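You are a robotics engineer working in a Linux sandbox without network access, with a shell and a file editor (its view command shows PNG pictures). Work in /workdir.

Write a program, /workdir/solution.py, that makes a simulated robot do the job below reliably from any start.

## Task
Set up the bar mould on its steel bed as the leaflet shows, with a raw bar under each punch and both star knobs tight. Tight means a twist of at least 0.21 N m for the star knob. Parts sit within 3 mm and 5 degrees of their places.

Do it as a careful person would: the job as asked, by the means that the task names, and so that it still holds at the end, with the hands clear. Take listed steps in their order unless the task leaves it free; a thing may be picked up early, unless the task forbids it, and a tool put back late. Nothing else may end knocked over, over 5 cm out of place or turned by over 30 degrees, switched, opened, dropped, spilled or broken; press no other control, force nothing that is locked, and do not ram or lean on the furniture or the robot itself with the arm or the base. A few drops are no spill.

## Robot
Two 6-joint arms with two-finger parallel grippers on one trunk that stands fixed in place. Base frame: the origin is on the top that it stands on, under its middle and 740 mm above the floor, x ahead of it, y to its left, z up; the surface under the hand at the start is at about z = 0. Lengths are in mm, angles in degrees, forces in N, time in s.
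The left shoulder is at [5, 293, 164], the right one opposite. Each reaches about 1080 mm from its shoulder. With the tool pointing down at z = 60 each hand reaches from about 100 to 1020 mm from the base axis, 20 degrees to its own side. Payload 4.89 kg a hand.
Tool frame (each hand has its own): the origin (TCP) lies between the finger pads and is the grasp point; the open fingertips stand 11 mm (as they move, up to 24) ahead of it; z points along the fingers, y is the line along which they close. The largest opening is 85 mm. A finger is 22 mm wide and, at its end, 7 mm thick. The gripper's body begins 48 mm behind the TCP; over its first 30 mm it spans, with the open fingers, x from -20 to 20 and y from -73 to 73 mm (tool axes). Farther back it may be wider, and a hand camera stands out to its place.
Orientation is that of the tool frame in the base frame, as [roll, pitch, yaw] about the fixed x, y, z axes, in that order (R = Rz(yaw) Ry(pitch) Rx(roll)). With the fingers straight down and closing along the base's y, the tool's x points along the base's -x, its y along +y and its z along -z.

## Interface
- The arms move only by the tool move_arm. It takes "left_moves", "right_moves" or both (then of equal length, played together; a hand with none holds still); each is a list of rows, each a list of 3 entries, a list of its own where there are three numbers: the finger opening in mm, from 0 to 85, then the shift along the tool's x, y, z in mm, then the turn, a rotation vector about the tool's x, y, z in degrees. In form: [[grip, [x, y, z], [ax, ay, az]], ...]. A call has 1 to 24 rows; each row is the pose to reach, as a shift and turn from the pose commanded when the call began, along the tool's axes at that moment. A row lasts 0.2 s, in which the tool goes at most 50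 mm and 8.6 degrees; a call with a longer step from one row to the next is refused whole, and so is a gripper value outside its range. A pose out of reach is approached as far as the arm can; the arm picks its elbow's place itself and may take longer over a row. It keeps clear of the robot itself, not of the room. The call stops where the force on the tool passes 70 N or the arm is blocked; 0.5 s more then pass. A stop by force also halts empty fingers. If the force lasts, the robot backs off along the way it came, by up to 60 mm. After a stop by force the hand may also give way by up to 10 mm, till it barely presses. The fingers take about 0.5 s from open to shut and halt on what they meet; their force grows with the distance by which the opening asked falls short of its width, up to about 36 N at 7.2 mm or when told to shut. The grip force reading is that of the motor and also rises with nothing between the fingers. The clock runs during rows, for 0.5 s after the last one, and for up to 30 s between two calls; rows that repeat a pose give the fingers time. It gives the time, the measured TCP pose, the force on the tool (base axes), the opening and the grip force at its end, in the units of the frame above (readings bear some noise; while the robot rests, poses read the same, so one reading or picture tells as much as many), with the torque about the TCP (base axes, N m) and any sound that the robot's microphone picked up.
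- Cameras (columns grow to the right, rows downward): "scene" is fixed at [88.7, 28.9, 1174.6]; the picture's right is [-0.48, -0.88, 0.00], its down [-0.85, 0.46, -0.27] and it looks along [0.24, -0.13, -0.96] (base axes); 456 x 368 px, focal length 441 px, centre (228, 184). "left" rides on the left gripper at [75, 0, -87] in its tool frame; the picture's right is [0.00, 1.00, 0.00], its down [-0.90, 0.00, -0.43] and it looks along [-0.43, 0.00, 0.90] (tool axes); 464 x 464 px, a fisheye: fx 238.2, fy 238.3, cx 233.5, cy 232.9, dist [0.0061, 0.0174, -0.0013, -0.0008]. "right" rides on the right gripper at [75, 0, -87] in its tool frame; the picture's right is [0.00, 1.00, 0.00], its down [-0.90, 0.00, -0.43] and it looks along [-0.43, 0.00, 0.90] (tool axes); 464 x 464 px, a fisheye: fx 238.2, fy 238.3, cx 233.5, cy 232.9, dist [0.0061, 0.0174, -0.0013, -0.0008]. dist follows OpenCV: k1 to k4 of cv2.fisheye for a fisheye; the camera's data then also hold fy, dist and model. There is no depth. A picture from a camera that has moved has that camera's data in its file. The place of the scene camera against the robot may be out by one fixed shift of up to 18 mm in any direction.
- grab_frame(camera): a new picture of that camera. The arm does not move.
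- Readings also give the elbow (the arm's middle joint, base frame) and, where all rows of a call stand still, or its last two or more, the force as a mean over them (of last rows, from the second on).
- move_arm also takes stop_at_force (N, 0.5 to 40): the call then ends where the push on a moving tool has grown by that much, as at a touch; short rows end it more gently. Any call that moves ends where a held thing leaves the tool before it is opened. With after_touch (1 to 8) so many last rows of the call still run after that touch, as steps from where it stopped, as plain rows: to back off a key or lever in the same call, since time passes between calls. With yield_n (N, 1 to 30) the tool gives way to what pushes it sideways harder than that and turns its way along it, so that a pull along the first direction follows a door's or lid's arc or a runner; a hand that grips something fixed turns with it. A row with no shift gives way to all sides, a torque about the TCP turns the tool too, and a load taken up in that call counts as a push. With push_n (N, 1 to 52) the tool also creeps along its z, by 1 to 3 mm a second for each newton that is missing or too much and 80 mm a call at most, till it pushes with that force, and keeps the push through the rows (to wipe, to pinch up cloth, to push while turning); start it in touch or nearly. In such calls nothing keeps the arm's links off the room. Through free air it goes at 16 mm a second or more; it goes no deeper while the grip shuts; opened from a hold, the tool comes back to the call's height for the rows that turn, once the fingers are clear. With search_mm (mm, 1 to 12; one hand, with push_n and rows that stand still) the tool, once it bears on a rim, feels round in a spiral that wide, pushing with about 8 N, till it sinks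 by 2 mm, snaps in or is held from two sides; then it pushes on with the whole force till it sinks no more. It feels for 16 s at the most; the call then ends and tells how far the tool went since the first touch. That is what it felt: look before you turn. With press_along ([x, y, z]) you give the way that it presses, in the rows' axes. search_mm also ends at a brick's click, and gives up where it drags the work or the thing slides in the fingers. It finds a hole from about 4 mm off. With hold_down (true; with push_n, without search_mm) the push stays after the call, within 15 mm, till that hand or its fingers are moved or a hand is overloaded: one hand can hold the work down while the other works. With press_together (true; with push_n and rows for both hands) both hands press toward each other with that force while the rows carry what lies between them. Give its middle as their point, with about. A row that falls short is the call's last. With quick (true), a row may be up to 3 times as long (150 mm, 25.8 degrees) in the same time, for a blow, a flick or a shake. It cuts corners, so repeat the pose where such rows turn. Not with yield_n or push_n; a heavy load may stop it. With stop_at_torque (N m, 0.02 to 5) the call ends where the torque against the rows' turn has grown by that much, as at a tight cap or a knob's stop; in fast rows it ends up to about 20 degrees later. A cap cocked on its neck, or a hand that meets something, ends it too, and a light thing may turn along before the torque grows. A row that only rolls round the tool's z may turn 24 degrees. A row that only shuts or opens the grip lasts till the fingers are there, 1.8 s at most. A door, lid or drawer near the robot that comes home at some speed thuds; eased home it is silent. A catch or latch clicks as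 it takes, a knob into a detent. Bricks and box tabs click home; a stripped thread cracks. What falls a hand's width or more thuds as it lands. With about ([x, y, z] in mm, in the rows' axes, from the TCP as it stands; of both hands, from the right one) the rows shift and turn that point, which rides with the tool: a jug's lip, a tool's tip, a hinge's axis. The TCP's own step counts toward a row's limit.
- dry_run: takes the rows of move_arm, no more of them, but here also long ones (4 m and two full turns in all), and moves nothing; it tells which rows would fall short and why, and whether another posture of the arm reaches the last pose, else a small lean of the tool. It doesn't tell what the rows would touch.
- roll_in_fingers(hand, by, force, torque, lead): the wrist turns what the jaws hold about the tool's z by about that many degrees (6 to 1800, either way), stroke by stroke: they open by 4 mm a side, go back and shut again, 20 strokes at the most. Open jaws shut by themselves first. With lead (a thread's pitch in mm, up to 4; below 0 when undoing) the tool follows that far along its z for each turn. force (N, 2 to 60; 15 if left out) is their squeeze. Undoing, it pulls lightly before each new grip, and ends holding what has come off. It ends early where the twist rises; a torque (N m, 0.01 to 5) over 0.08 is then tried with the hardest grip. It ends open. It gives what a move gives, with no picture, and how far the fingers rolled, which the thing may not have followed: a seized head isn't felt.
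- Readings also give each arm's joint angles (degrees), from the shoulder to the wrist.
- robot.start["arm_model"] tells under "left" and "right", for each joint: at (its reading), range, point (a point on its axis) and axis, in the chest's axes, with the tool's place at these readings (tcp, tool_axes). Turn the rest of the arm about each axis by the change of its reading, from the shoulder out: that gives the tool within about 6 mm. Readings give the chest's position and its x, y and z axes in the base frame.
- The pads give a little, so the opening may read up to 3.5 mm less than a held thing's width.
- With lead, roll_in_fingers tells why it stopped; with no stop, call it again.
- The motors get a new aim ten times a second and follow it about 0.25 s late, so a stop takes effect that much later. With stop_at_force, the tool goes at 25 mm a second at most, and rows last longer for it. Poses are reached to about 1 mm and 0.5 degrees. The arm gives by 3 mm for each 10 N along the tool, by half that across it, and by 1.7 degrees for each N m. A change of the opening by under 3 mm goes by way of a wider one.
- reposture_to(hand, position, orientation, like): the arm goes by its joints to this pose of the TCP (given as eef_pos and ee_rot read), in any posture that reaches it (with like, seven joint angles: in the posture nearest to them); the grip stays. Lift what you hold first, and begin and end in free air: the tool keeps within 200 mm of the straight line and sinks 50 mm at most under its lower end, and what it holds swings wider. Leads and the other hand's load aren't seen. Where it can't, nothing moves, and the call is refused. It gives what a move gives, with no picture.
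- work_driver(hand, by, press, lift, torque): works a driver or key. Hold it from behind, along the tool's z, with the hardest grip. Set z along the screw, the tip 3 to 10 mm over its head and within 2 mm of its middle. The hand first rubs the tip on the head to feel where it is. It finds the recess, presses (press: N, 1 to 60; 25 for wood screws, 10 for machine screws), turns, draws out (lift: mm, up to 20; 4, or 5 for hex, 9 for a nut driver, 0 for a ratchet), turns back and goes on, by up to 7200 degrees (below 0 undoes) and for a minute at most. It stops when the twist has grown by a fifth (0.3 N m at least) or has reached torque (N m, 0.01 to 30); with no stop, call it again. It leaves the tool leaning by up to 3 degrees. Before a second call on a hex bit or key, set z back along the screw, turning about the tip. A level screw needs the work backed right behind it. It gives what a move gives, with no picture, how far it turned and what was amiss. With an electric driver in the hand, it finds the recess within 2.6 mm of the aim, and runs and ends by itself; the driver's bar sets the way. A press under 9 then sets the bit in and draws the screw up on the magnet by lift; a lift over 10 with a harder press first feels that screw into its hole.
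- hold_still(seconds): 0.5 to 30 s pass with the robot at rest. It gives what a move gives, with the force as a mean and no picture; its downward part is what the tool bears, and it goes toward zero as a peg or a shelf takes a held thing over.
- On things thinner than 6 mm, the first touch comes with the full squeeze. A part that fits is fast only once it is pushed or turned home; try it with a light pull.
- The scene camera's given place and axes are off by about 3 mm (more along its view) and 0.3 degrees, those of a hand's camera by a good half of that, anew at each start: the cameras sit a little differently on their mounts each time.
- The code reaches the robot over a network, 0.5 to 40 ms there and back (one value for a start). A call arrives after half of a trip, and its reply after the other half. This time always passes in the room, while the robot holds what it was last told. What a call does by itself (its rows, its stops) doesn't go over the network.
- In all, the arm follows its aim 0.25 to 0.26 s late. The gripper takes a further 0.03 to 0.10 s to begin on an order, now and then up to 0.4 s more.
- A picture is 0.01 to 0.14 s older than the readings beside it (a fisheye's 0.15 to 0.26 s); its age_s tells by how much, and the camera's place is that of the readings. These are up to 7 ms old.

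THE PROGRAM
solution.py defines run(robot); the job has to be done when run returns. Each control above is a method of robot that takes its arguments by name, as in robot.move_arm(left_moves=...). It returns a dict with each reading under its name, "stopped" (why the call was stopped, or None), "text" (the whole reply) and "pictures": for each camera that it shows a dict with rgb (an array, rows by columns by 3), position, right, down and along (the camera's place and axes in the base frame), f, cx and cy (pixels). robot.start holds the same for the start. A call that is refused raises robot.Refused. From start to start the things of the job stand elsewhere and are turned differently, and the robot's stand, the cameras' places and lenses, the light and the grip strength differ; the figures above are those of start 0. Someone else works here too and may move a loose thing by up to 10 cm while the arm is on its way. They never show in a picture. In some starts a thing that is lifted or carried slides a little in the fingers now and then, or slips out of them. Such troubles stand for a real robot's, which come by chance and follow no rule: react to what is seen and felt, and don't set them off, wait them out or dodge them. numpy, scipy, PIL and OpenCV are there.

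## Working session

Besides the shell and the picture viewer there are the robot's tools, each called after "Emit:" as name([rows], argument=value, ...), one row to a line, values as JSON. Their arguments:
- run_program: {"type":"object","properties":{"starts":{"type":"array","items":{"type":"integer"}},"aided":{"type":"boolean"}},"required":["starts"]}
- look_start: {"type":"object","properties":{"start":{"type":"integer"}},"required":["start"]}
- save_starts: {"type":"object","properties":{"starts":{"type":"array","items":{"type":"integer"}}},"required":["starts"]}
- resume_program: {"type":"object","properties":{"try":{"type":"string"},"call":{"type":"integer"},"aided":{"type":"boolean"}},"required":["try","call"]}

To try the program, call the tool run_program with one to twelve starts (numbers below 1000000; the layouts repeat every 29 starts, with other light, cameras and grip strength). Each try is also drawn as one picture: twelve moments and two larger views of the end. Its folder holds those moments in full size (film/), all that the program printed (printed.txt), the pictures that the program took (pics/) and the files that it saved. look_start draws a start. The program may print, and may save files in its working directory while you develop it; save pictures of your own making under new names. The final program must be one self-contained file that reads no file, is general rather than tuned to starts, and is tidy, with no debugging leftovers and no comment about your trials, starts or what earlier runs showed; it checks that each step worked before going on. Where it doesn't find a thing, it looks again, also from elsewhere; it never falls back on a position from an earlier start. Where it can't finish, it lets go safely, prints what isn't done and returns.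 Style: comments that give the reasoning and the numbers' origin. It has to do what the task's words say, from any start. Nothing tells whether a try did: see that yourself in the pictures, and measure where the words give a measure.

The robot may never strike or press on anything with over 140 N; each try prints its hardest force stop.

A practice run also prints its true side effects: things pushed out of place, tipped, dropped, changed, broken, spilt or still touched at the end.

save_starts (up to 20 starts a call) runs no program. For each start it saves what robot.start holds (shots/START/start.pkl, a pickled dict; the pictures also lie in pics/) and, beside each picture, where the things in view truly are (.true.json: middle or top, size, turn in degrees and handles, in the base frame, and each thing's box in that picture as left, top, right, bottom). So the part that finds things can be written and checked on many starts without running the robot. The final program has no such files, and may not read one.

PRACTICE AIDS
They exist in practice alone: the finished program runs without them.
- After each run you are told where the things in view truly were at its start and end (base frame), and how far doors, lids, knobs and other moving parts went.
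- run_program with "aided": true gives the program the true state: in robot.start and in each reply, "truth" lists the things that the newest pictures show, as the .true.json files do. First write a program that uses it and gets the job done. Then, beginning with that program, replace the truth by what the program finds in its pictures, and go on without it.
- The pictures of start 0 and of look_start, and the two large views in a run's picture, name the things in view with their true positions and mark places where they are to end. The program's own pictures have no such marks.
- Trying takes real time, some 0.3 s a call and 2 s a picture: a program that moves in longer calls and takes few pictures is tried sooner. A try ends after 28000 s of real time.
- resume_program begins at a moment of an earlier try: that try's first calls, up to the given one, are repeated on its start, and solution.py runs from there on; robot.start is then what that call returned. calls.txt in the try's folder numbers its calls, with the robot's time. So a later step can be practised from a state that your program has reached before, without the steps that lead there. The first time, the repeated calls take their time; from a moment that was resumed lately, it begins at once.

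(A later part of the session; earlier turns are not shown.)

```bash
cd /workdir && cat src/b_vision.py
```

```text
# ------------------------------------------------------------------- seeing

class Camera:
    """A hand's fisheye camera: its lens, and its mount in the tool frame."""

    def __init__(self, picture, tool):
        self.focal = np.array([picture["f"], picture["fy"]])
        self.centre = np.array([picture["cx"], picture["cy"]])
        self.bend = np.r_[picture["dist"][::-1], 1.0]
        axes = np.column_stack([picture[key] for key in ("right", "down", "along")])
        given = Frame(np.array(picture["position"]), Rotation.from_matrix(axes).as_matrix())
        self.given_mount = self.mount = tool.inverse() @ given
        self.shape = picture["rgb"].shape[:2]
        flat = (np.dstack(np.indices(self.shape)[::-1]) - self.centre) / self.focal
        radius = np.linalg.norm(flat, axis=2, keepdims=True) + 1e-9
        angle = radius
        for _ in range(8):
            angle = radius / np.polyval(self.bend, angle ** 2)
        self.rays = np.dstack([flat / radius * np.sin(angle), np.cos(angle)]).astype(np.float32)
        self.lit = np.pad(angle[3:-3, 3:-3, 0] < 1.0, 3)    # the picture is black beyond 60 degrees

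    def project(self, points):
        """Pixels of points given in the tool frame."""
        seen = self.mount.inner(points)
        radius = np.linalg.norm(seen[..., :2], axis=-1, keepdims=True) + 1e-9
        angle = np.arctan2(radius, seen[..., 2:])
        return self.centre + self.focal * seen[..., :2] * angle * np.polyval(self.bend, angle ** 2) / radius

    def past_fingers(self, opening, load):
        """The pixels that the gripper itself and its load leave free."""
        gap, tip = opening / 2, fingertip(opening)
        pad = lattice((-11.5, 11.5), (gap - 0.3, gap + 14), (tip - 42, tip - 20, tip + 1))
        links = np.vstack([lattice((-20, 20), (gap + 1, gap + 16), [tip - 37]),
                           lattice((-15, 15), [gap + 37], [tip - 44]),
                           lattice((-20, 20), (6, 78), (-70, -100))])
        body = lattice((-20, 20, 60), (-40, 0, 40), (-100,)), lattice((-20, 20), (-40, 0, 40), (-47,))
        solids = [pad, pad * [1, -1, 1], links, links * [1, -1, 1], np.vstack(body)]
        if load:
            solids.append(load.frame.outer(top_face(load.kind) * [1.03, 1.2, 1]))
        free = self.lit.astype(np.uint8)
        for solid in solids:
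            cv2.fillConvexPoly(free, cv2.convexHull(self.project(solid).round().astype(np.int32)), 0)
        return free > 0


def ramp(value, zero, one):
    return np.clip((value - zero) / (one - zero), 0, 1)


def sample(image, pixels, mode=cv2.INTER_LINEAR):
    """The image at an array of pixels (rows by columns by 2); 0 outside it."""
    return cv2.remap(image, np.ascontiguousarray(pixels, np.float32), None, mode)


# Weights on (R, G, B), in table colours, that make a part stand out from what
# is around it. They sum to 0 where they can, so that shadows leave no edge.
# Of two sets the lesser counts: steel is bluer than the table, paler than a block.
CONTRAST = {"blue": [(-1, 0, 1)], "brass": [(1, 0, -1)], "wood": [(1, 0, -1)], "paste": [(1, -0.5, -0.5)],
            "red": [(1, -1, 0)], "steel": [(-1.5, 0, 2), (2.4, 0, -1)], "dark": [(-0.5, -0.3, 0)]}


class View:
    """One picture of a hand camera, with where the tool stood."""

    def __init__(self, rgb, camera, tool, opening, spheres, room, load=None):
        self.camera, self.tool, self.opening, self.load = camera, tool, opening, load
        self.spheres, self.room = spheres, room
        self.rgb = rgb.astype(np.float32) + 4    # keeps ratios calm in black

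    @property
    def eye(self):
        return self.tool @ self.camera.mount

    def project(self, points):
        return self.camera.project(self.tool.inner(points))

    def at(self, image, points):
        """An image's values where these points of the room show in it."""
        return sample(image, self.project(points)[None])[0]

    @cached_property
    def clear(self):
        """1 at the pixels where the robot is not in the way, else 0."""
        free = self.camera.past_fingers(self.opening, self.load)
        for centre, radius in zip(self.eye.inner(self.spheres[:, :3]), self.spheres[:, 3]):
            tangent = np.sqrt(max(centre @ centre - radius ** 2, 1.0))
            free &= self.camera.rays @ centre.astype(np.float32) < tangent
        return free.astype(np.float32)

    def behind_leaflet(self, points):
        if self.room.sheet is None:
            return np.zeros(points.shape[:-1], bool)
        eye, far = self.room.sheet.inner(self.eye.origin), self.room.sheet.inner(points)
        across, up, _ = np.moveaxis(eye + (far - eye) * eye[2] / (eye[2] - far[..., 2:] + 1e-6), -1, 0)
        return (eye[2] * far[..., 2] < 0) & (abs(across) < SHEET_WIDTH / 2 + 6) & (up < SHEET_LENGTH + 10)

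    @cached_property
    def balanced(self):
        """The picture in units of the table's colour: that takes out light and cast."""
        rays = self.camera.rays[::3, ::3] @ self.eye.axes.T
        floor = self.eye.origin - rays * self.eye.origin[2] / np.minimum(rays[..., 2:], -0.01)
        free = self.clear[::3, ::3] > 0
        table = free & self.room.on_table(floor) & ~self.behind_leaflet(floor)
        pixels = self.rgb[::3, ::3][table if table.sum() > 100 else free]
        return self.rgb / np.median(pixels[pixels[:, 2] >= np.percentile(pixels[:, 2], 70)], axis=0)

    @cached_property
    def tones(self):
        logs = np.log(self.balanced)
        light, red, blue = logs[..., 1], logs[..., 0] - logs[..., 1], logs[..., 2] - logs[..., 1]
        return light, red, blue, np.degrees(np.arctan2(red, -blue)), np.hypot(red, blue)

    def likeness(self, colour):
        """How well each pixel fits a colour, from 0 to 1.

        The bounds lie between the materials' measured log ratios (R/G, B/G): wood
        (.16, -.2), paste (.37, -.3), brass (.2, -.5), steel and paper (-.05, .13)."""
        light, red, blue, hue, strength = self.tones
        grey = ramp(blue - red, 0.04, 0.11) * ramp(strength, 0.4, 0.3)
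        return {
            "blue": lambda: ramp(blue - red, 0.45, 0.7),
            "red": lambda: ramp(red, 0.25, 0.4) * ramp(hue, 68, 80),
            "brass": lambda: ramp(strength, 0.15, 0.3) * ramp(hue, 35, 29) * ramp(hue, -10, 0),
            "wood": lambda: ramp(strength, 0.09, 0.16) * ramp(hue, 26, 32) * ramp(hue, 60, 50)
            * ramp(strength - 0.25 * light, 0.58, 0.48),
            "paste": lambda: ramp(strength, 0.24, 0.36) * ramp(hue, 39, 45) * ramp(hue, 72, 62),
            "walnut": lambda: ramp(hue, 55, 65) * ramp(hue, 170, 150) * ramp(light, -0.3, -0.5)
            * ramp(strength, 0.45, 0.35),
            "dark": lambda: ramp(light - 2 * (blue - red), -0.35, -0.6) * ramp(strength, 0.4, 0.3)
            * ramp(red, 0.08, 0.02) * np.maximum(grey, ramp(light, -0.8, -1.1)),
            "steel": lambda: grey * ramp(light, -1.0, -0.7) * ramp(red, 0.04, 0.0),
            "table": lambda: ramp(strength, 0.065, 0.03) * ramp(light, -0.9, -0.7),
        }[colour]().astype(np.float32)

    def contrast(self, colour):
        return (self.balanced @ np.array(CONTRAST[colour], np.float32).T).min(axis=2)


def floor_grid(area, height, cell, spare=0):
    """Points on a level plane; the area is (x from, x to, y from, y to)."""
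    x, y = np.mgrid[area[0]:area[1] + spare:cell, area[2]:area[3] + spare:cell]
    return np.dstack([x, y, np.full(x.shape, float(height))])


def lay_flat(views, colour, area, height, cell):
    """The views' mean likeness to a colour, laid onto a level plane."""
    coarse = floor_grid(area, height, 4 * cell, 4 * cell)    # the geometry is smooth
    refine = np.dstack(np.indices(floor_grid(area, height, cell).shape[:2])[::-1]) / 4
    votes = weights = np.float32(0)
    for view in views:
        way = view.eye.origin - coarse
        distance = np.linalg.norm(way, axis=2)
        worth = (way[..., 2] / distance) ** 4 * 300 / distance * ~view.behind_leaflet(coarse)    # steep and near
        pixels = sample(view.project(coarse).astype(np.float32), refine)
        weight = sample(view.clear, pixels) * sample(worth.astype(np.float32), refine)
        votes, weights = votes + weight * sample(view.likeness(colour), pixels), weights + weight
    return votes / (weights + 0.004)


def find_corner(views):
    """Where the table meets the room's walls, ahead (x) and on the left (y)."""
    xs, ys, cell = (300, 900), (270, 780), 3
    bare = lay_flat(views, "table", xs + ys, 0, cell)
    inside = (680 - xs[0]) // cell, (500 - ys[0]) // cell    # the table is at least this large
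    corner = []
    for profile, first, start in zip((bare[:, :inside[1]].mean(axis=1), bare[:inside[0]].mean(axis=0)), inside, (xs, ys)):
        fall = (profile[:-2] - profile[2:])[first:]
        corner.append(start[0] + cell * (first + fall.argmax() + 1))
    return np.array(corner)


def find_leaflet(views):
    """The sheet's frame: origin mid of its lower edge, y up its slope.

    It is the patch of its width that is not table, with bare table in front of
    it and on both sides."""
    area, cell = (400, 860, -500, 500), 4
    bare = lay_flat(views, "table", area, 0, cell)
    half, depths = SHEET_WIDTH / 2, spread(0, 80, cell)
    parts = ((-1.0, lattice(depths, spread(-half, half, cell), [0])),
             (0.5, lattice((-12, -8, -4), spread(-half, half, cell), [0])),
             (0.5, lattice(depths, (-half - 8, -half - 4, half + 4, half + 8), [0])))
    yaws, middle, scores = np.arange(-9, 9.1, 1.5), 64, []
    for yaw in yaws:
        mask = np.zeros((2 * middle + 1,) * 2, np.float32)
        for weight, points in parts:
            rows, columns, _ = np.rint(points @ turn_z(yaw).T / cell).astype(int).T + middle
            np.add.at(mask, (rows, columns), weight / len(points))
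        scores.append(cv2.filter2D(bare, -1, mask, borderType=cv2.BORDER_CONSTANT))
    turn, *place = np.unravel_index(np.argmax(scores), np.shape(scores))
    front = level(*floor_grid(area, 0, cell)[tuple(place)], yaws[turn] - 90)
    return front.nudged([0, -2, 0, SHEET_LEAN, 0, 0]) if np.max(scores) > 0.3 else None


def footprint(kind):
    """Sample points of a kind's top face, and of a band round it."""
    if kind is KNOB:
        ring = np.array([turn_z(angle)[:, 0] for angle in range(0, 360, 15)])
        return np.vstack([7 * ring, 13 * ring]), 21 * ring
    x, y = kind.length / 2, kind.width / 2
    face = lattice(spread(1.5 - x, x - 1.5, x / 12), np.linspace(1.5 - y, y - 1.5, 2 if y < 5 else 4), [0])
    if kind is BED:    # the mould covers its middle
        face = lattice(spread(3 - x, x - 3, x / 12), (3 - y, 20 - y, y - 20, y - 3), [0])
    beside = lattice(spread(-x, x, x / 12), (-y - 4, y + 4), [0])
    return face, np.vstack([beside, lattice((-x - 4, x + 4), np.linspace(1.5 - y, y - 1.5, 3 + int(y / 6)), [0])])


def search(views, kind, height, area, least=0.45, cell=2.0):
    """Things of a kind with their tops at that height, the likeliest first.

    On the plane of the tops all views agree on a top face; their mean is matched
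    with the kind's footprint at each place and turn."""
    chart = lay_flat(views, kind.colour, area, height, cell)
    if kind is RACK:    # its plates cut it into stripes
        chart = cv2.morphologyEx(chart, cv2.MORPH_CLOSE, np.ones((11, 11)))
    points = floor_grid(area, height, cell)
    covered = int(0.8 * kind.width / cell) if kind is BED else 3    # the mould stands on its middle
    tried = (cv2.dilate(chart, np.ones((covered, covered))) > least) & views[0].room.on_table(points)
    rim = int(np.hypot(kind.length, kind.width) / 2 / cell) + 6
    chart, centres, points = np.pad(chart, rim), np.flatnonzero(np.pad(tried, rim)), points[tried]
    yaws = [0] if kind is KNOB else np.arange(0, 180, 2)
    face, band = footprint(kind)

    def mean(samples, yaw):
        rows, columns, _ = np.rint(samples @ turn_z(yaw).T / cell).astype(int).T
        return chart.take(centres + (rows * chart.shape[1] + columns)[:, None]).mean(axis=0)

    scores = np.array([mean(face, yaw) - mean(band, yaw) for yaw in yaws])
    best, found = scores.max(axis=0), []
    while best.max(initial=0) > least and len(found) < kind.count + 4:
        at = best.argmax()
        found.append(Thing(kind, level(*points[at], yaws[scores[:, at].argmax()]), float(best[at])))
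        near = abs(found[-1].frame.inner(points))
        best[(near[:, 0] < 0.75 * kind.length) & (near[:, 1] < kind.width + 8)] = 0
    return found


def outline(kind, eye):
    """Points on a kind's silhouette seen from eye (in its own frame), with
    their outward directions and the number of the side that each is on."""
    points, normals, sides = [], [], []
    if kind is KNOB:
        for lobe, angle in product(range(5), np.arange(-40, 41, 10)):
            normal = turn_z(72 * lobe + angle)[:, 0]
            point = LOBE_AT * turn_z(72 * lobe)[:, 0] + LOBE_RADIUS * normal - 2 * UP
            if (eye - point) @ normal < 0.05 * eye[2]:
                points.append(point), normals.append(normal), sides.append(0)
        return np.array(points), np.array(normals), np.array(sides)
    halves = (kind.length / 2, kind.width / 2)
    for side in range(4):
        normal, along, _ = turn_z(90 * side).T
        out, half = halves[side % 2], halves[1 - side % 2]
        # Where a side's face shows, the silhouette is its lower edge; but steel
        # mirrors the table, so that only its top stands out.
        shows = eye @ normal > out and kind.colour != "steel"
        for place in spread(-half + min(2.5, half / 2), half - min(2.5, half / 2), min(3, half / 4)):
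            slotted = kind is BLOCK and side == 1 and min(abs(place - np.r_[DIVIDER_SLOTS, WALL_SLOTS])) < 7
            if not slotted:
                points.append(out * normal + place * along - shows * kind.height * UP)
                normals.append(normal), sides.append(side)
    return np.array(points), np.array(normals), np.array(sides)


@dataclass
class Edges:
    """Where a thing's outline points were found in a view."""
    view: View
    points: np.ndarray    # in the thing's frame
    sides: np.ndarray
    pixels: np.ndarray
    normals: np.ndarray    # in the picture
    sharp: np.ndarray      # whether there was an edge at all

    def misses(self, frame):
        return ((self.view.project(frame.outer(self.points)) - self.pixels) * self.normals).sum(axis=1)


def find_edges(view, kind, frame, reach):
    """Look up to reach pixels across the expected outline for the part's edge."""
    points, normals, sides = outline(kind, frame.inner(view.eye.origin))
    pixels = view.project(frame.outer(points))
    along = view.project(frame.outer(points + 0.5 * np.cross(UP, normals))) - pixels
    along /= np.linalg.norm(along, axis=1, keepdims=True)
    outward = along[:, ::-1] * [-1, 1]
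    steps = np.arange(-reach - 1, reach + 1.1, 0.25)
    lines = pixels[:, None] + steps[:, None] * outward[:, None]
    contrast = view.contrast(kind.colour)
    profile = np.mean([sample(contrast, lines + k * along[:, None], cv2.INTER_CUBIC) for k in (-1, 0, 1)], axis=0)
    free = sample(view.clear, lines) > 0.99
    fall = (profile[:, :-8] - profile[:, 8:]) * (free[:, :-8] & free[:, 8:])    # over two pixels
    steps = steps[4:-4]
    peak = np.clip((fall * (1 - 0.5 * (steps / reach) ** 2)).argmax(axis=1), 2, len(steps) - 3)
    around = peak[:, None] + np.arange(-2, 3)
    top = np.take_along_axis(fall, around, axis=1)
    curve = np.minimum(top[:, 0] - 2 * top[:, 2] + top[:, 4], -1e-6)
    offset = steps[peak] + 0.5 * np.clip((top[:, 0] - top[:, 4]) / (2 * curve), -1, 1)
    middle = free.shape[1] // 2
    keep = free[:, middle - 6:middle + 7].all(axis=1)
    if kind is BED:    # the end blocks stand on its edges and hide them
        keep &= sample(view.likeness("blue"), lines).max(axis=1) < 0.5
    return Edges(view, points[keep], sides[keep], (pixels + offset[:, None] * outward)[keep],
                 outward[keep], top[keep, 2] > 0.03)


def end_places(view, kind, frame):
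    """How far a long part's two ends show from where they should, along its x
    (nan for an end outside the picture).

    An end is the first sharp change of hue on the way out along the middle line;
    gloss makes brightness count less. The plain colours then tell its exact place."""
    steps, places = np.arange(-8, 14, 0.2), []    # the clamp's holes begin 12 mm from its ends
    tones = np.dstack(view.tones[:3]) * np.float32([0.5 if kind.colour == "steel" else 0.2, 1, 1])
    for end in (1, -1):
        lines = frame.outer(lattice(end * (kind.length / 2 + steps), np.array([-1, 0, 1]) * min(kind.width / 6, 2), [0]))
        pixel = len(steps) / dist(*view.project(lines[[1, -2]]))
        lit = view.at(view.camera.lit.astype(np.float32), lines[1::3]) > 0.99
        rough, fine = (lit * pixel * np.linalg.norm(gaussian_filter1d(
            view.at(image, lines).reshape(-1, 3, 3).mean(axis=1), 0.7 * pixel, axis=0, order=1), axis=1)
            for image in (tones, view.balanced))
        peaks, _ = find_peaks(rough, height=max(0.03, 0.3 * rough.max()))
        near = abs(np.arange(len(steps)) - np.r_[peaks, len(steps) - 1][0]) <= pixel
        places.append(end * steps[near][fine[near].argmax()] if lit[steps < 4].all() else np.nan)
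    return np.array(places)


def lobe_turn(view, frame):
    """The knob's frame, turned so that its x points at a lobe."""
    angles = np.radians(np.arange(0, 360, 5))
    ring = np.column_stack([np.cos(angles), np.sin(angles), 0 * angles])
    dark = view.at(view.contrast("dark"), frame.outer(15.7 * ring - 3 * UP))
    return frame @ level(0, 0, 0, np.degrees(np.angle(dark @ np.exp(5j * angles))) / 5)


def slot_side(view, frame):
    """The block's frame, turned so that its y points to the slotted side."""
    gaps = np.vstack([lattice(np.r_[DIVIDER_SLOTS, WALL_SLOTS], (6, 8, 10), [0]),
                      lattice((-PIN_Y - 1, 1 - PIN_Y, PIN_Y - 1, PIN_Y + 1), (-HOLE_BACK - 1, 1 - HOLE_BACK), [0])])
    both = [frame, frame @ level(0, 0, 0, 180)]
    return min(both, key=lambda side: view.at(view.contrast("blue"), side.outer(gaps)).mean())


def coverage(view, kind, frame):
    """How much of a part's top, where it is in view, has the part's colour."""
    line = lattice(spread(4 - kind.length / 2, kind.length / 2 - 4, 4), [0], [0])
    points = frame.outer(footprint(kind)[0] if kind is KNOB else line)
    clear = view.at(view.clear, points)
    return clear @ view.at(view.likeness(kind.colour), points) / (clear.sum() + 1)


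ON_TABLE = (8, 8, 0.01, 0.01, 0.01, 8)    # how unsure a frame is: shifts, turns


def fit(views, kind, frame, doubt=ON_TABLE, reaches=(8, 4, 2)):
    """Refine a thing's frame from its edges. Gives the frame and, for each of
    its four sides, the share of points that fit (nan for a side out of view)."""
    change = np.zeros(6)
    for reach in reaches:
        edges = [find_edges(view, kind, frame.nudged(change), reach) for view in views]

        def misses(change):
            moved = frame.nudged(change)
            return np.concatenate([e.misses(moved)[e.sharp] for e in edges] + [0.5 * change / doubt])

        change = least_squares(misses, change, loss="soft_l1", f_scale=0.3, x_scale=doubt).x
    frame = frame.nudged(change)
    good = np.concatenate([e.sharp & (abs(e.misses(frame)) < 1.3) for e in edges])
    sides = np.concatenate([e.sides for e in edges])
    return frame, np.array([good[sides == k].mean() if (sides == k).sum() > 1 else np.nan for k in range(4)])


def agreement(views, kind, frame):
    """How closely the views' edges lie on a thing's outline, from 0 to 1."""
    edges = [find_edges(view, kind, frame, 3) for view in views]
    hits = np.concatenate([e.sharp * np.exp(-2 * e.misses(frame) ** 2) for e in edges])
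    return hits.sum() / (len(hits) + 5)


def shapes(kind):
    """A part upright and on its side. A raw bar is too round to tell by eye; the fingers will tell."""
    return [kind] if kind in (RAW, KNOB) else [kind, FALLEN[kind]]


def find_parts(views, kind, room):
    """The parts of a kind that rest on the table or in the rack, the likeliest first."""
    planes = [(shape, shape.height) for shape in shapes(kind)] + [(kind, kind.height + RACK_FLOOR)] * (kind in PLATES)
    hints = [hint for shape, top in planes for hint in search(views, shape, top, room.area, least=0.4)]
    found = []
    for hint in sorted(hints, key=lambda hint: -hint.score):
        if all(dist(hint.frame.origin[:2], thing.frame.origin[:2]) > 25 for thing in found):
            near = sorted(views, key=lambda view: dist(view.eye.origin, hint.frame.origin))[:5]
            things = [Thing(shape, fit(near, shape, room.rests(shape, hint.frame)[-1], reaches=(5, 2))[0])
                      for shape in shapes(kind)]
            for thing in things:    # parts mostly stand upright
                thing.score = (hint.score + agreement(near, thing.kind, thing.frame)) / 2 - 0.05 * (thing.kind is not kind)
            found.append(max(things, key=lambda thing: thing.score))
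    return sorted(found, key=lambda thing: -thing.score)


def measure(view, kind, frame, doubt=ON_TABLE):
    """A thing as one close view shows it near a frame; its score is 0 if it isn't there."""
    frame, good = fit([view], kind, lobe_turn(view, frame) if kind is KNOB else frame, doubt, (12, 4, 2))
    if kind is KNOB:
        frame, good = fit([view], kind, lobe_turn(view, frame), doubt)
    else:    # its ends are short and may be ragged, so they get more leeway
        good[::2] = np.where(np.isnan(good[::2]), np.nan, ramp(abs(end_places(view, kind, frame)), 6, 2))
    there = np.nanmax([*good[::2], 0]) > 0.5 and coverage(view, kind, frame) > 0.4
    log("  sight", kind.name, frame.origin, frame.yaw, good, coverage(view, kind, frame), agreement([view], kind, frame))
    return Thing(kind, slot_side(view, frame) if kind is BLOCK else frame, np.nanmean(good) if there else 0)


def calibrate(views, bed):
    """Find the bed's frame and the cameras' true mounts together.

    A mount's error turns with the hand and the bed does not, so views from
    all sides tell them apart. The priors are the mounts' stated errors."""
    cameras = list({id(view.camera): view.camera for view in views}.values())
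    doubt = np.r_[ON_TABLE, np.tile([2, 2, 2, 0.2, 0.2, 0.2], len(cameras))]

    def apply(change):
        for camera, part in zip(cameras, change[6:].reshape(-1, 6)):
            camera.mount = camera.given_mount.nudged(part)
        return bed.nudged(change[:6])

    change = np.zeros(len(doubt))
    for reach in (8, 4, 2):
        edges = [find_edges(view, BED, apply(change), reach) for view in views]

        def misses(change):
            moved = apply(change)    # lower edges are left out: they blend into their shadow
            return np.concatenate([e.misses(moved)[e.sharp & (e.points[:, 2] == 0)] for e in edges]
                                  + [0.5 * change / doubt])

        change = least_squares(misses, change, loss="soft_l1", f_scale=0.3, x_scale=doubt).x
    return apply(change), np.median(abs(misses(change)))
```

```bash
cd /workdir && cat src/c_motion.py
```

```text
# ------------------------------------------------------------ the workplace

MARGIN = 15.0     # kept free round an arm and its load on their way
LOOSE_TOP = 40.0  # no loose part stands higher


def gripper_boxes(opening):
    """The hand as boxes in the tool frame: (x from, to, |y| from, to, z from, to)."""
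    gap, tip = opening / 2, fingertip(opening)
    return np.array([
        (-11, 11, -99, gap + 7, tip - 6, tip),               # fingertips
        (-11, 11, -99, gap + 13, tip - 40, tip - 6),         # fingers
        (-14, 14, -99, gap + 36, tip - 58, tip - 40),        # knuckles
        (-20, 20, -99, gap + 16, tip - 58, tip - 38),        # inner links
        (-20, 20, -99, min(gap + 55, 75), -100, tip - 58),   # outer links
        (-42, 42, -99, 42, -200, -70),                       # body
        (40, 100, -99, 20, -130, -72)])                      # camera


def part_box(kind):
    return np.array([(-kind.length / 2, kind.length / 2, -99, kind.width / 2, -kind.height, 0)])


def box_gap(points, boxes):
    """The least distance (up to 30) of any point from any box; below 0 inside one."""
    points = np.column_stack([points[:, 0], abs(points[:, 1]), points[:, 2]])
    low, high = boxes[:, ::2], boxes[:, 1::2]
    points = points[((points > low.min(axis=0) - 30) & (points < high.max(axis=0) + 30)).all(axis=1)]
    beyond = np.maximum(low - points[:, None], points[:, None] - high)
    return (np.linalg.norm(np.maximum(beyond, 0), axis=2) + np.minimum(beyond.max(axis=2), 0)).min(initial=30)


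@dataclass(eq=False)
class Seat:
    """A part's place in the mould: its frame, seen from the bed's."""
    kind: Kind
    frame: Frame
    travel: float        # how far it sinks after it meets pins, slots or studs
    drop: float = 0.0    # the last of that way, where the fingers can't follow
    filled: bool = False


def mould_seats():
    """The seats in the leaflet's order. Plates go in from the middle outward,
    so that the fingers have a neighbour on one side only."""
    plate, bar = WALL.height, RAW.height
    punch = bar + PUNCH.height
    clamp = punch + CLAMP.height
    pin, stud = PIN_TOP - BED.height, STUD_TOP - BED.height
    return ([Seat(BLOCK, level(s * (PIN_X - HOLE_BACK), 0, BLOCK.height, s * 90), pin) for s in (1, -1)]
            + [Seat(DIVIDER, level(0, y, plate), plate) for y in DIVIDER_SLOTS]
            + [Seat(WALL, level(0, y, plate), plate) for y in WALL_SLOTS]
            + [Seat(RAW, level(0, y, bar), plate, plate - bar + RAW.bite + 1) for y in CHANNELS]
            + [Seat(PUNCH, level(0, y, punch), plate - bar, PUNCH.bite + 1.5) for y in CHANNELS]
            + [Seat(CLAMP, level(0, 0, clamp, 90), stud - punch)]
            + [Seat(KNOB, level(0, s * STUD_Y, clamp + KNOB.height), stud - clamp) for s in (1, -1)])


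STUD_POINTS = lattice((-4, 4), (-STUD_Y - 4, 4 - STUD_Y, STUD_Y - 4, STUD_Y + 4), spread(0, STUD_TOP - BED.height, 5))
MAST_POINTS = np.vstack([lattice(spread(0, 66, 11), (-25, -8, 8, 25), (90, 113)),    # its bracket and its foot
                         *(lattice([50], [0], spread(0, 90, 15)) @ turn_z(angle) for angle in range(0, 360, 15))])
SHEET_POINTS = lattice(spread(-SHEET_WIDTH / 2 - 6, SHEET_WIDTH / 2 + 6, 12), spread(0, SHEET_LENGTH + 6, 12), [4])


class Room:
    """What is known of the table and the things on it."""

    def __init__(self):
        self.sheet = self.bed = None
        self.corner = np.array([490, 500])    # until it is seen: what surely is bare of walls and leaflet
        self.things = []     # the rack and the parts that are not fitted yet
        self.seats = mould_seats()

    @property
    def area(self):
        """The table's top: x from, to, y from, to."""
        far, left = self.corner
        return -60, far, (left - TABLE_WIDTH if self.sheet else -left), left

    def on_table(self, points):
        x, y = points[..., 0], points[..., 1]
        near, far, right, left = self.area
        inside = (x > near) & (x < far - 15) & (y > right + 15) & (y < left - 15)
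        if self.sheet is None:
            return inside
        across, up, _ = np.moveaxis(self.sheet.inner(points * [1, 1, 0]), -1, 0)
        return inside & ((up < -4) | (abs(across) > SHEET_WIDTH / 2 + 8))

    def empty_seats(self, kind):
        return [seat for seat in self.seats if seat.kind is kind and not seat.filled]

    def rests(self, kind, frame):
        """A part's frame at each height that it can rest at there, the table's first."""
        floors = [0.0]
        for base in [Thing(BED, self.bed), *(thing for thing in self.things if thing.kind is RACK)]:
            if (abs(base.frame.inner(frame.origin)[:2]) < (base.kind.length / 2 + 2, base.kind.width / 2 + 2)).all():
                floors.append(RACK_FLOOR if base.kind is RACK and kind in PLATES else base.kind.height)
        return [level(*frame.origin[:2], floor + kind.height, frame.yaw) for floor in floors]

    def obstacles(self, but=None):
        """Points on everything that a hand coming from above could meet."""
        things = [thing for thing in self.things if thing is not but] + [Thing(BED, self.bed)]
        things += [Thing(seat.kind, self.bed @ seat.frame) for seat in self.seats if seat.filled]
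        return np.vstack([*(thing.frame.outer(top_face(thing.kind)) for thing in things),
                          self.bed.outer(STUD_POINTS), self.sheet.outer(SHEET_POINTS), MAST_POINTS])

    def arm_gap(self, posture):
        """How far an arm stays from the walls behind and left of the table, the
        leaflet, the mast and its own foot. The robot guards the last two itself,
        so their allowances only foretell what dry_run will accept."""
        if not posture.in_range:
            return -np.inf
        spheres = np.vstack([posture.middle, posture.lower])
        walls = (self.corner - spheres[:, :2] - spheres[:, 3:]).min()
        links = spheres[spheres[:, 3] > 35]    # the gripper has its own, finer model
        leaflet = (cdist(links[:, :3], self.sheet.outer(SHEET_POINTS[::2])) - links[:, 3:]).min()
        return min(walls, leaflet + 5, sphere_gap(links, MAST) + 25, sphere_gap(posture.lower, posture.upper) - 15)


# ------------------------------------------------------------------- moving

class Setback(Exception):
    """A step did not work; it may be tried again after a fresh look."""


FINGERS_DOWN = Frame(np.zeros(3), np.diag([1.0, -1.0, -1.0]))


def downward(x, y, z, heading, pitch=0.0, roll=0.0):
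    """A pose (place, roll, pitch, yaw) with the fingers down. The heading is
    that of the tool's x, the side on which its camera stands."""
    return np.array([x, y, z, 180.0 + roll, pitch, heading])


def pose_frame(pose):
    return Frame(np.array(pose[:3], float), Rotation.from_euler("xyz", pose[3:], degrees=True).as_matrix())


def at_least(pose, z):
    return np.r_[pose[:2], max(z, pose[2]), pose[3:]]


def shifted(pose, shift):
    return np.r_[pose[:3] + shift, pose[3:]]


def leg_length(start, end):
    """A way's length; a degree counts as the 2 mm that it swings a held bar's end."""
    return max(dist(start[:3], end[:3]), 2 * np.abs(end[3:] - start[3:]).max())


class Hand:
    """One arm. Rows count from the commanded pose, which is kept in aim."""

    def __init__(self, name, robot, readings, room):
        self.name, self.side, self.other = name, SIDE[name], None
        self.robot, self.readings, self.room = robot, readings, room
        self.aim = downward(0, 0, 0, 180)
        self.aim, self.aim_samples, self.grip = self.pose, 1, OPEN
        self.load = None    # the Thing in the fingers, its frame seen from the tool
        self.camera = Camera(robot.grab_frame(camera=name)["pictures"][name], self.tool)
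        # It waits high on its own side; or over the middle, which swings its
        # shoulder back, so that the other hand can work at this arm's foot.
        self.parks = [downward(430, 300 * self.side, 520, 180), downward(150, 10 * self.side, 650, 180)]

    def reading(self, key):
        return np.array(self.readings[f"{self.name}_{key}"], float)

    @property
    def pose(self):
        angles = self.aim[3:] + wrap(self.reading("ee_rot") - self.aim[3:])
        return np.r_[self.reading("eef_pos"), angles]

    @property
    def tool(self):
        return pose_frame(self.pose)

    @property
    def width(self):
        return min(float(self.reading("width")), OPEN)

    @property
    def posture(self):
        return Posture(self.side, self.tool)

    @property
    def holds(self):
        """Whether the opening is that of the load; the pads give up to 3.5 mm."""
        width = self.load.kind.width
        return max(width - 3.5, width / 2) < self.width < width + 2.5

    def pose_of(self, tool):
        """A tool frame as a pose, with the heading that the wrist can reach."""
        roll, pitch, _ = Rotation.from_matrix(tool.axes).as_euler("xyz", degrees=True)
        posture = Posture(self.side, tool)
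        return np.r_[tool.origin, roll % 360, pitch, posture.neutral + posture.twist]

    def look(self):
        rgb = self.robot.grab_frame(camera=self.name)["pictures"][self.name]["rgb"]
        robot = np.vstack([MAST, self.posture.upper, self.other.posture.spheres])
        return View(rgb, self.camera, self.tool, self.width, robot, self.room, self.load)

    # ---- rows

    def rows(self, poses):
        start, rows, turn = pose_frame(self.aim).inverse(), [], np.zeros(3)
        for pose in poses:
            step = start @ pose_frame(pose)
            short = Rotation.from_matrix(step.axes).as_rotvec(degrees=True)
            long = short * (1 - 360 / max(np.linalg.norm(short), 1e-6))    # past half a turn
            turn = min(short, long, key=lambda way: np.linalg.norm(way - turn))
            rows.append([float(self.grip), step.origin.tolist(), turn.tolist()])
        return {self.name + "_moves": rows}

    def can_follow(self, poses):
        halves = [half for pair in zip([self.aim, *poses], poses) for half in (np.mean(pair, axis=0), pair[1])]
        return "would fall short" not in self.robot.dry_run(**self.rows(halves))["text"]

    def note(self, reply, aim=None):
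        """Take in a reply. Without an aim the call chose its own end."""
        self.readings.update(reply)
        if aim is not None:
            self.aim = np.array(aim, float)
        if aim is None or reply["stopped"] or np.abs(self.pose - self.aim).max() > 12:
            self.aim, self.aim_samples = self.pose, 0
        return reply

    def play(self, poses, **options):
        """One call of move_arm; gives the reason if it was stopped."""
        reply = self.robot.move_arm(**self.rows(poses), **options)
        self.note(reply, None if "push_n" in options else poses[-1])
        if self.load and not self.holds:
            raise Setback(f"the {self.load.kind.name} slipped out of the fingers")
        return reply["stopped"]

    def go(self, *waypoints, pace=30.0):
        """Through free air, easing in and out; pace is the mean step of a row."""
        for goal in waypoints:
            legs = 2
            while legs > 1:
                way = goal - self.aim
                count = int(max(np.linalg.norm(way[:3]) / pace, np.abs(way[3:]).sum() / 5.5)) + 1
                legs = -(-count // 22)
                shares = np.linspace(0, 1, -(-count // legs) + 1)[1:]
                poses = [self.aim + way / legs * s * s * (3 - 2 * s) for s in shares]
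                stop = self.play(poses + poses[-1:])
                miss = self.pose - poses[-1]
                if stop and not self.load and "left the tool" in stop:
                    legs = 2    # late news of a loss that is known: go on
                elif stop or np.abs(miss).max() > 5:
                    self.aim = self.pose
                    raise Setback(f"the {self.name} arm was held up ({stop or 'out of reach'})")
                else:    # the arm ends about 0.4 mm off at random: the mean of many ends is its aim
                    self.aim_samples += 1
                    self.aim = self.aim + miss / min(self.aim_samples, 10)

    def line_up(self, goal):
        """Go to a pose and take out a sideways miss; the arm ignores less than 0.5 mm."""
        self.go(goal, pace=8)
        for _ in range(3):
            miss = self.pose - goal
            if np.hypot(*miss[:2]) < 0.6 and abs(miss[5]) < 0.3:
                break
            self.go(self.aim - 0.8 * miss * [1, 1, 0, 0, 0, 1])

    def feel(self, shift, force, step=3.0):
        """Creep by a shift; tells whether a touch of that force stopped it."""
        count = int(min(np.linalg.norm(shift) / step + 1, 24))
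        return bool(self.play(np.linspace(self.aim, shifted(self.aim, shift), count + 1)[1:], stop_at_force=force))

    def screw(self, angle, torque, step, press=0.0):
        """One stroke clockwise about the tool's z, following the thread, at step
        degrees a row; gives how far it got before the twist rose to that torque."""
        start = self.aim
        rows = [[self.grip, [0, 0, press + PITCH * max(turn, 0) / 360], [0, 0, turn]] for turn in spread(0, angle, step)[1:].tolist()]
        self.aim = start - [0, 0, 0, 0, 0, angle / 2]    # the reading's heading is taken within half a turn of this
        self.note(self.robot.move_arm(**{self.name + "_moves": rows}, stop_at_torque=torque))
        if not self.readings["stopped"]:
            self.aim = start - [0, 0, rows[-1][1][2], 0, 0, angle]
        log("  screw", angle, start[5] - self.aim[5], self.pose - start, self.reading("force"), self.reading("moment"), self.width)
        return start[5] - self.aim[5]

    def rise(self, height):
        self.go(shifted(self.aim, height * UP), pace=15)

        if opening != self.grip:
            self.grip = opening
            self.play([self.aim] * 3)

    def let_go(self):
        """Open just enough, for there are neighbours close by."""
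        opening, self.load = self.load.kind.width + 6, None
        self.set_grip(opening)

    # ---- finding a way

    def gap(self, pose, obstacles, other):
        """The room left round the arm, its hand and its load in a pose."""
        tool = pose_frame(pose)
        posture = Posture(self.side, tool)
        gap = min(self.room.arm_gap(posture), sphere_gap(posture.spheres, other.spheres),
                  box_gap(tool.inner(obstacles), gripper_boxes(self.width)))
        if self.load:
            held, box = tool @ self.load.frame, part_box(self.load.kind)
            spine = as_spheres((*held.outer(lattice(box[0, :2], [0], [box[0, 4] / 2])), 15))
            gap = min(gap, box_gap(held.inner(obstacles), box),
                      sphere_gap(spine, np.vstack([posture.upper, other.spheres])) + 10)
        return gap

    def route(self, goal, then=()):
        """The shortest of some simple ways to a pose that keeps clear of everything."""
        start, obstacles, other = self.aim, self.room.obstacles(), self.other.posture
        at_start, at_goal = (self.gap(pose, obstacles, other) for pose in (start, goal))
        if at_goal < 1:
            return None
        needed, top = min(MARGIN, at_start - 2, 0.8 * at_goal), max(start[2], goal[2])
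        ways = [[goal]] + [[at_least(start, z), at_least(goal, z), goal] for z in (top, top + 25, top + 60)]
        for x, y, z in product((220, 330, 440), range(-300, 301, 100), (115, 160, 340)):
            for headings in ([(start[5] + goal[5]) / 2], [start[5], goal[5]]):
                stops = [downward(x, y, z, heading) for heading in headings]
                ways += [[*stops, goal], [at_least(start, z), *stops, at_least(goal, z), goal]]
        ways = [[b for a, b in zip([start, *way], way) if leg_length(a, b) > 0.1] or [goal] for way in ways]
        refusals = 0
        for way in sorted(ways, key=lambda way: sum(map(leg_length, [start, *way], way)) + 100 * len(way)):
            poses = np.vstack([np.linspace(a, b, int(leg_length(a, b) / 12) + 2) for a, b in zip([start, *way], way)])
            scattered = (pose for first in (4, 0, 2, 6, 1, 3, 5, 7) for pose in poses[first::8])    # fails sooner
            if all(self.gap(pose, obstacles, other) > needed for pose in scattered):
                if self.can_follow([*way, *then]):
                    return way
                refusals += 1
                if refusals == 3 or (then and self.can_follow(way)):
                    break
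        return None

    def travel(self, goal):
        if leg_length(self.aim, goal) > 3:
            way = self.route(goal)
            if way is None:
                log("   no way", self.aim, goal, [self.gap(p, self.room.obstacles(), self.other.posture) for p in (self.aim, goal)])
                raise Setback(f"there is no free way for the {self.name} arm")
            self.go(*way)

    def make_room(self, *poses):
        """Park the other arm clear of this one in those poses; tells whether it could."""
        other = self.other
        for park in other.parks:
            parked = Posture(other.side, pose_frame(park)).spheres
            if all(sphere_gap(Posture(self.side, pose_frame(pose)).spheres, parked) > MARGIN for pose in poses):
                if leg_length(other.aim, park) > 10:
                    if other.route(park) is None:
                        self.travel(self.parks[0])
                    other.travel(park)
                return True
        return False
```

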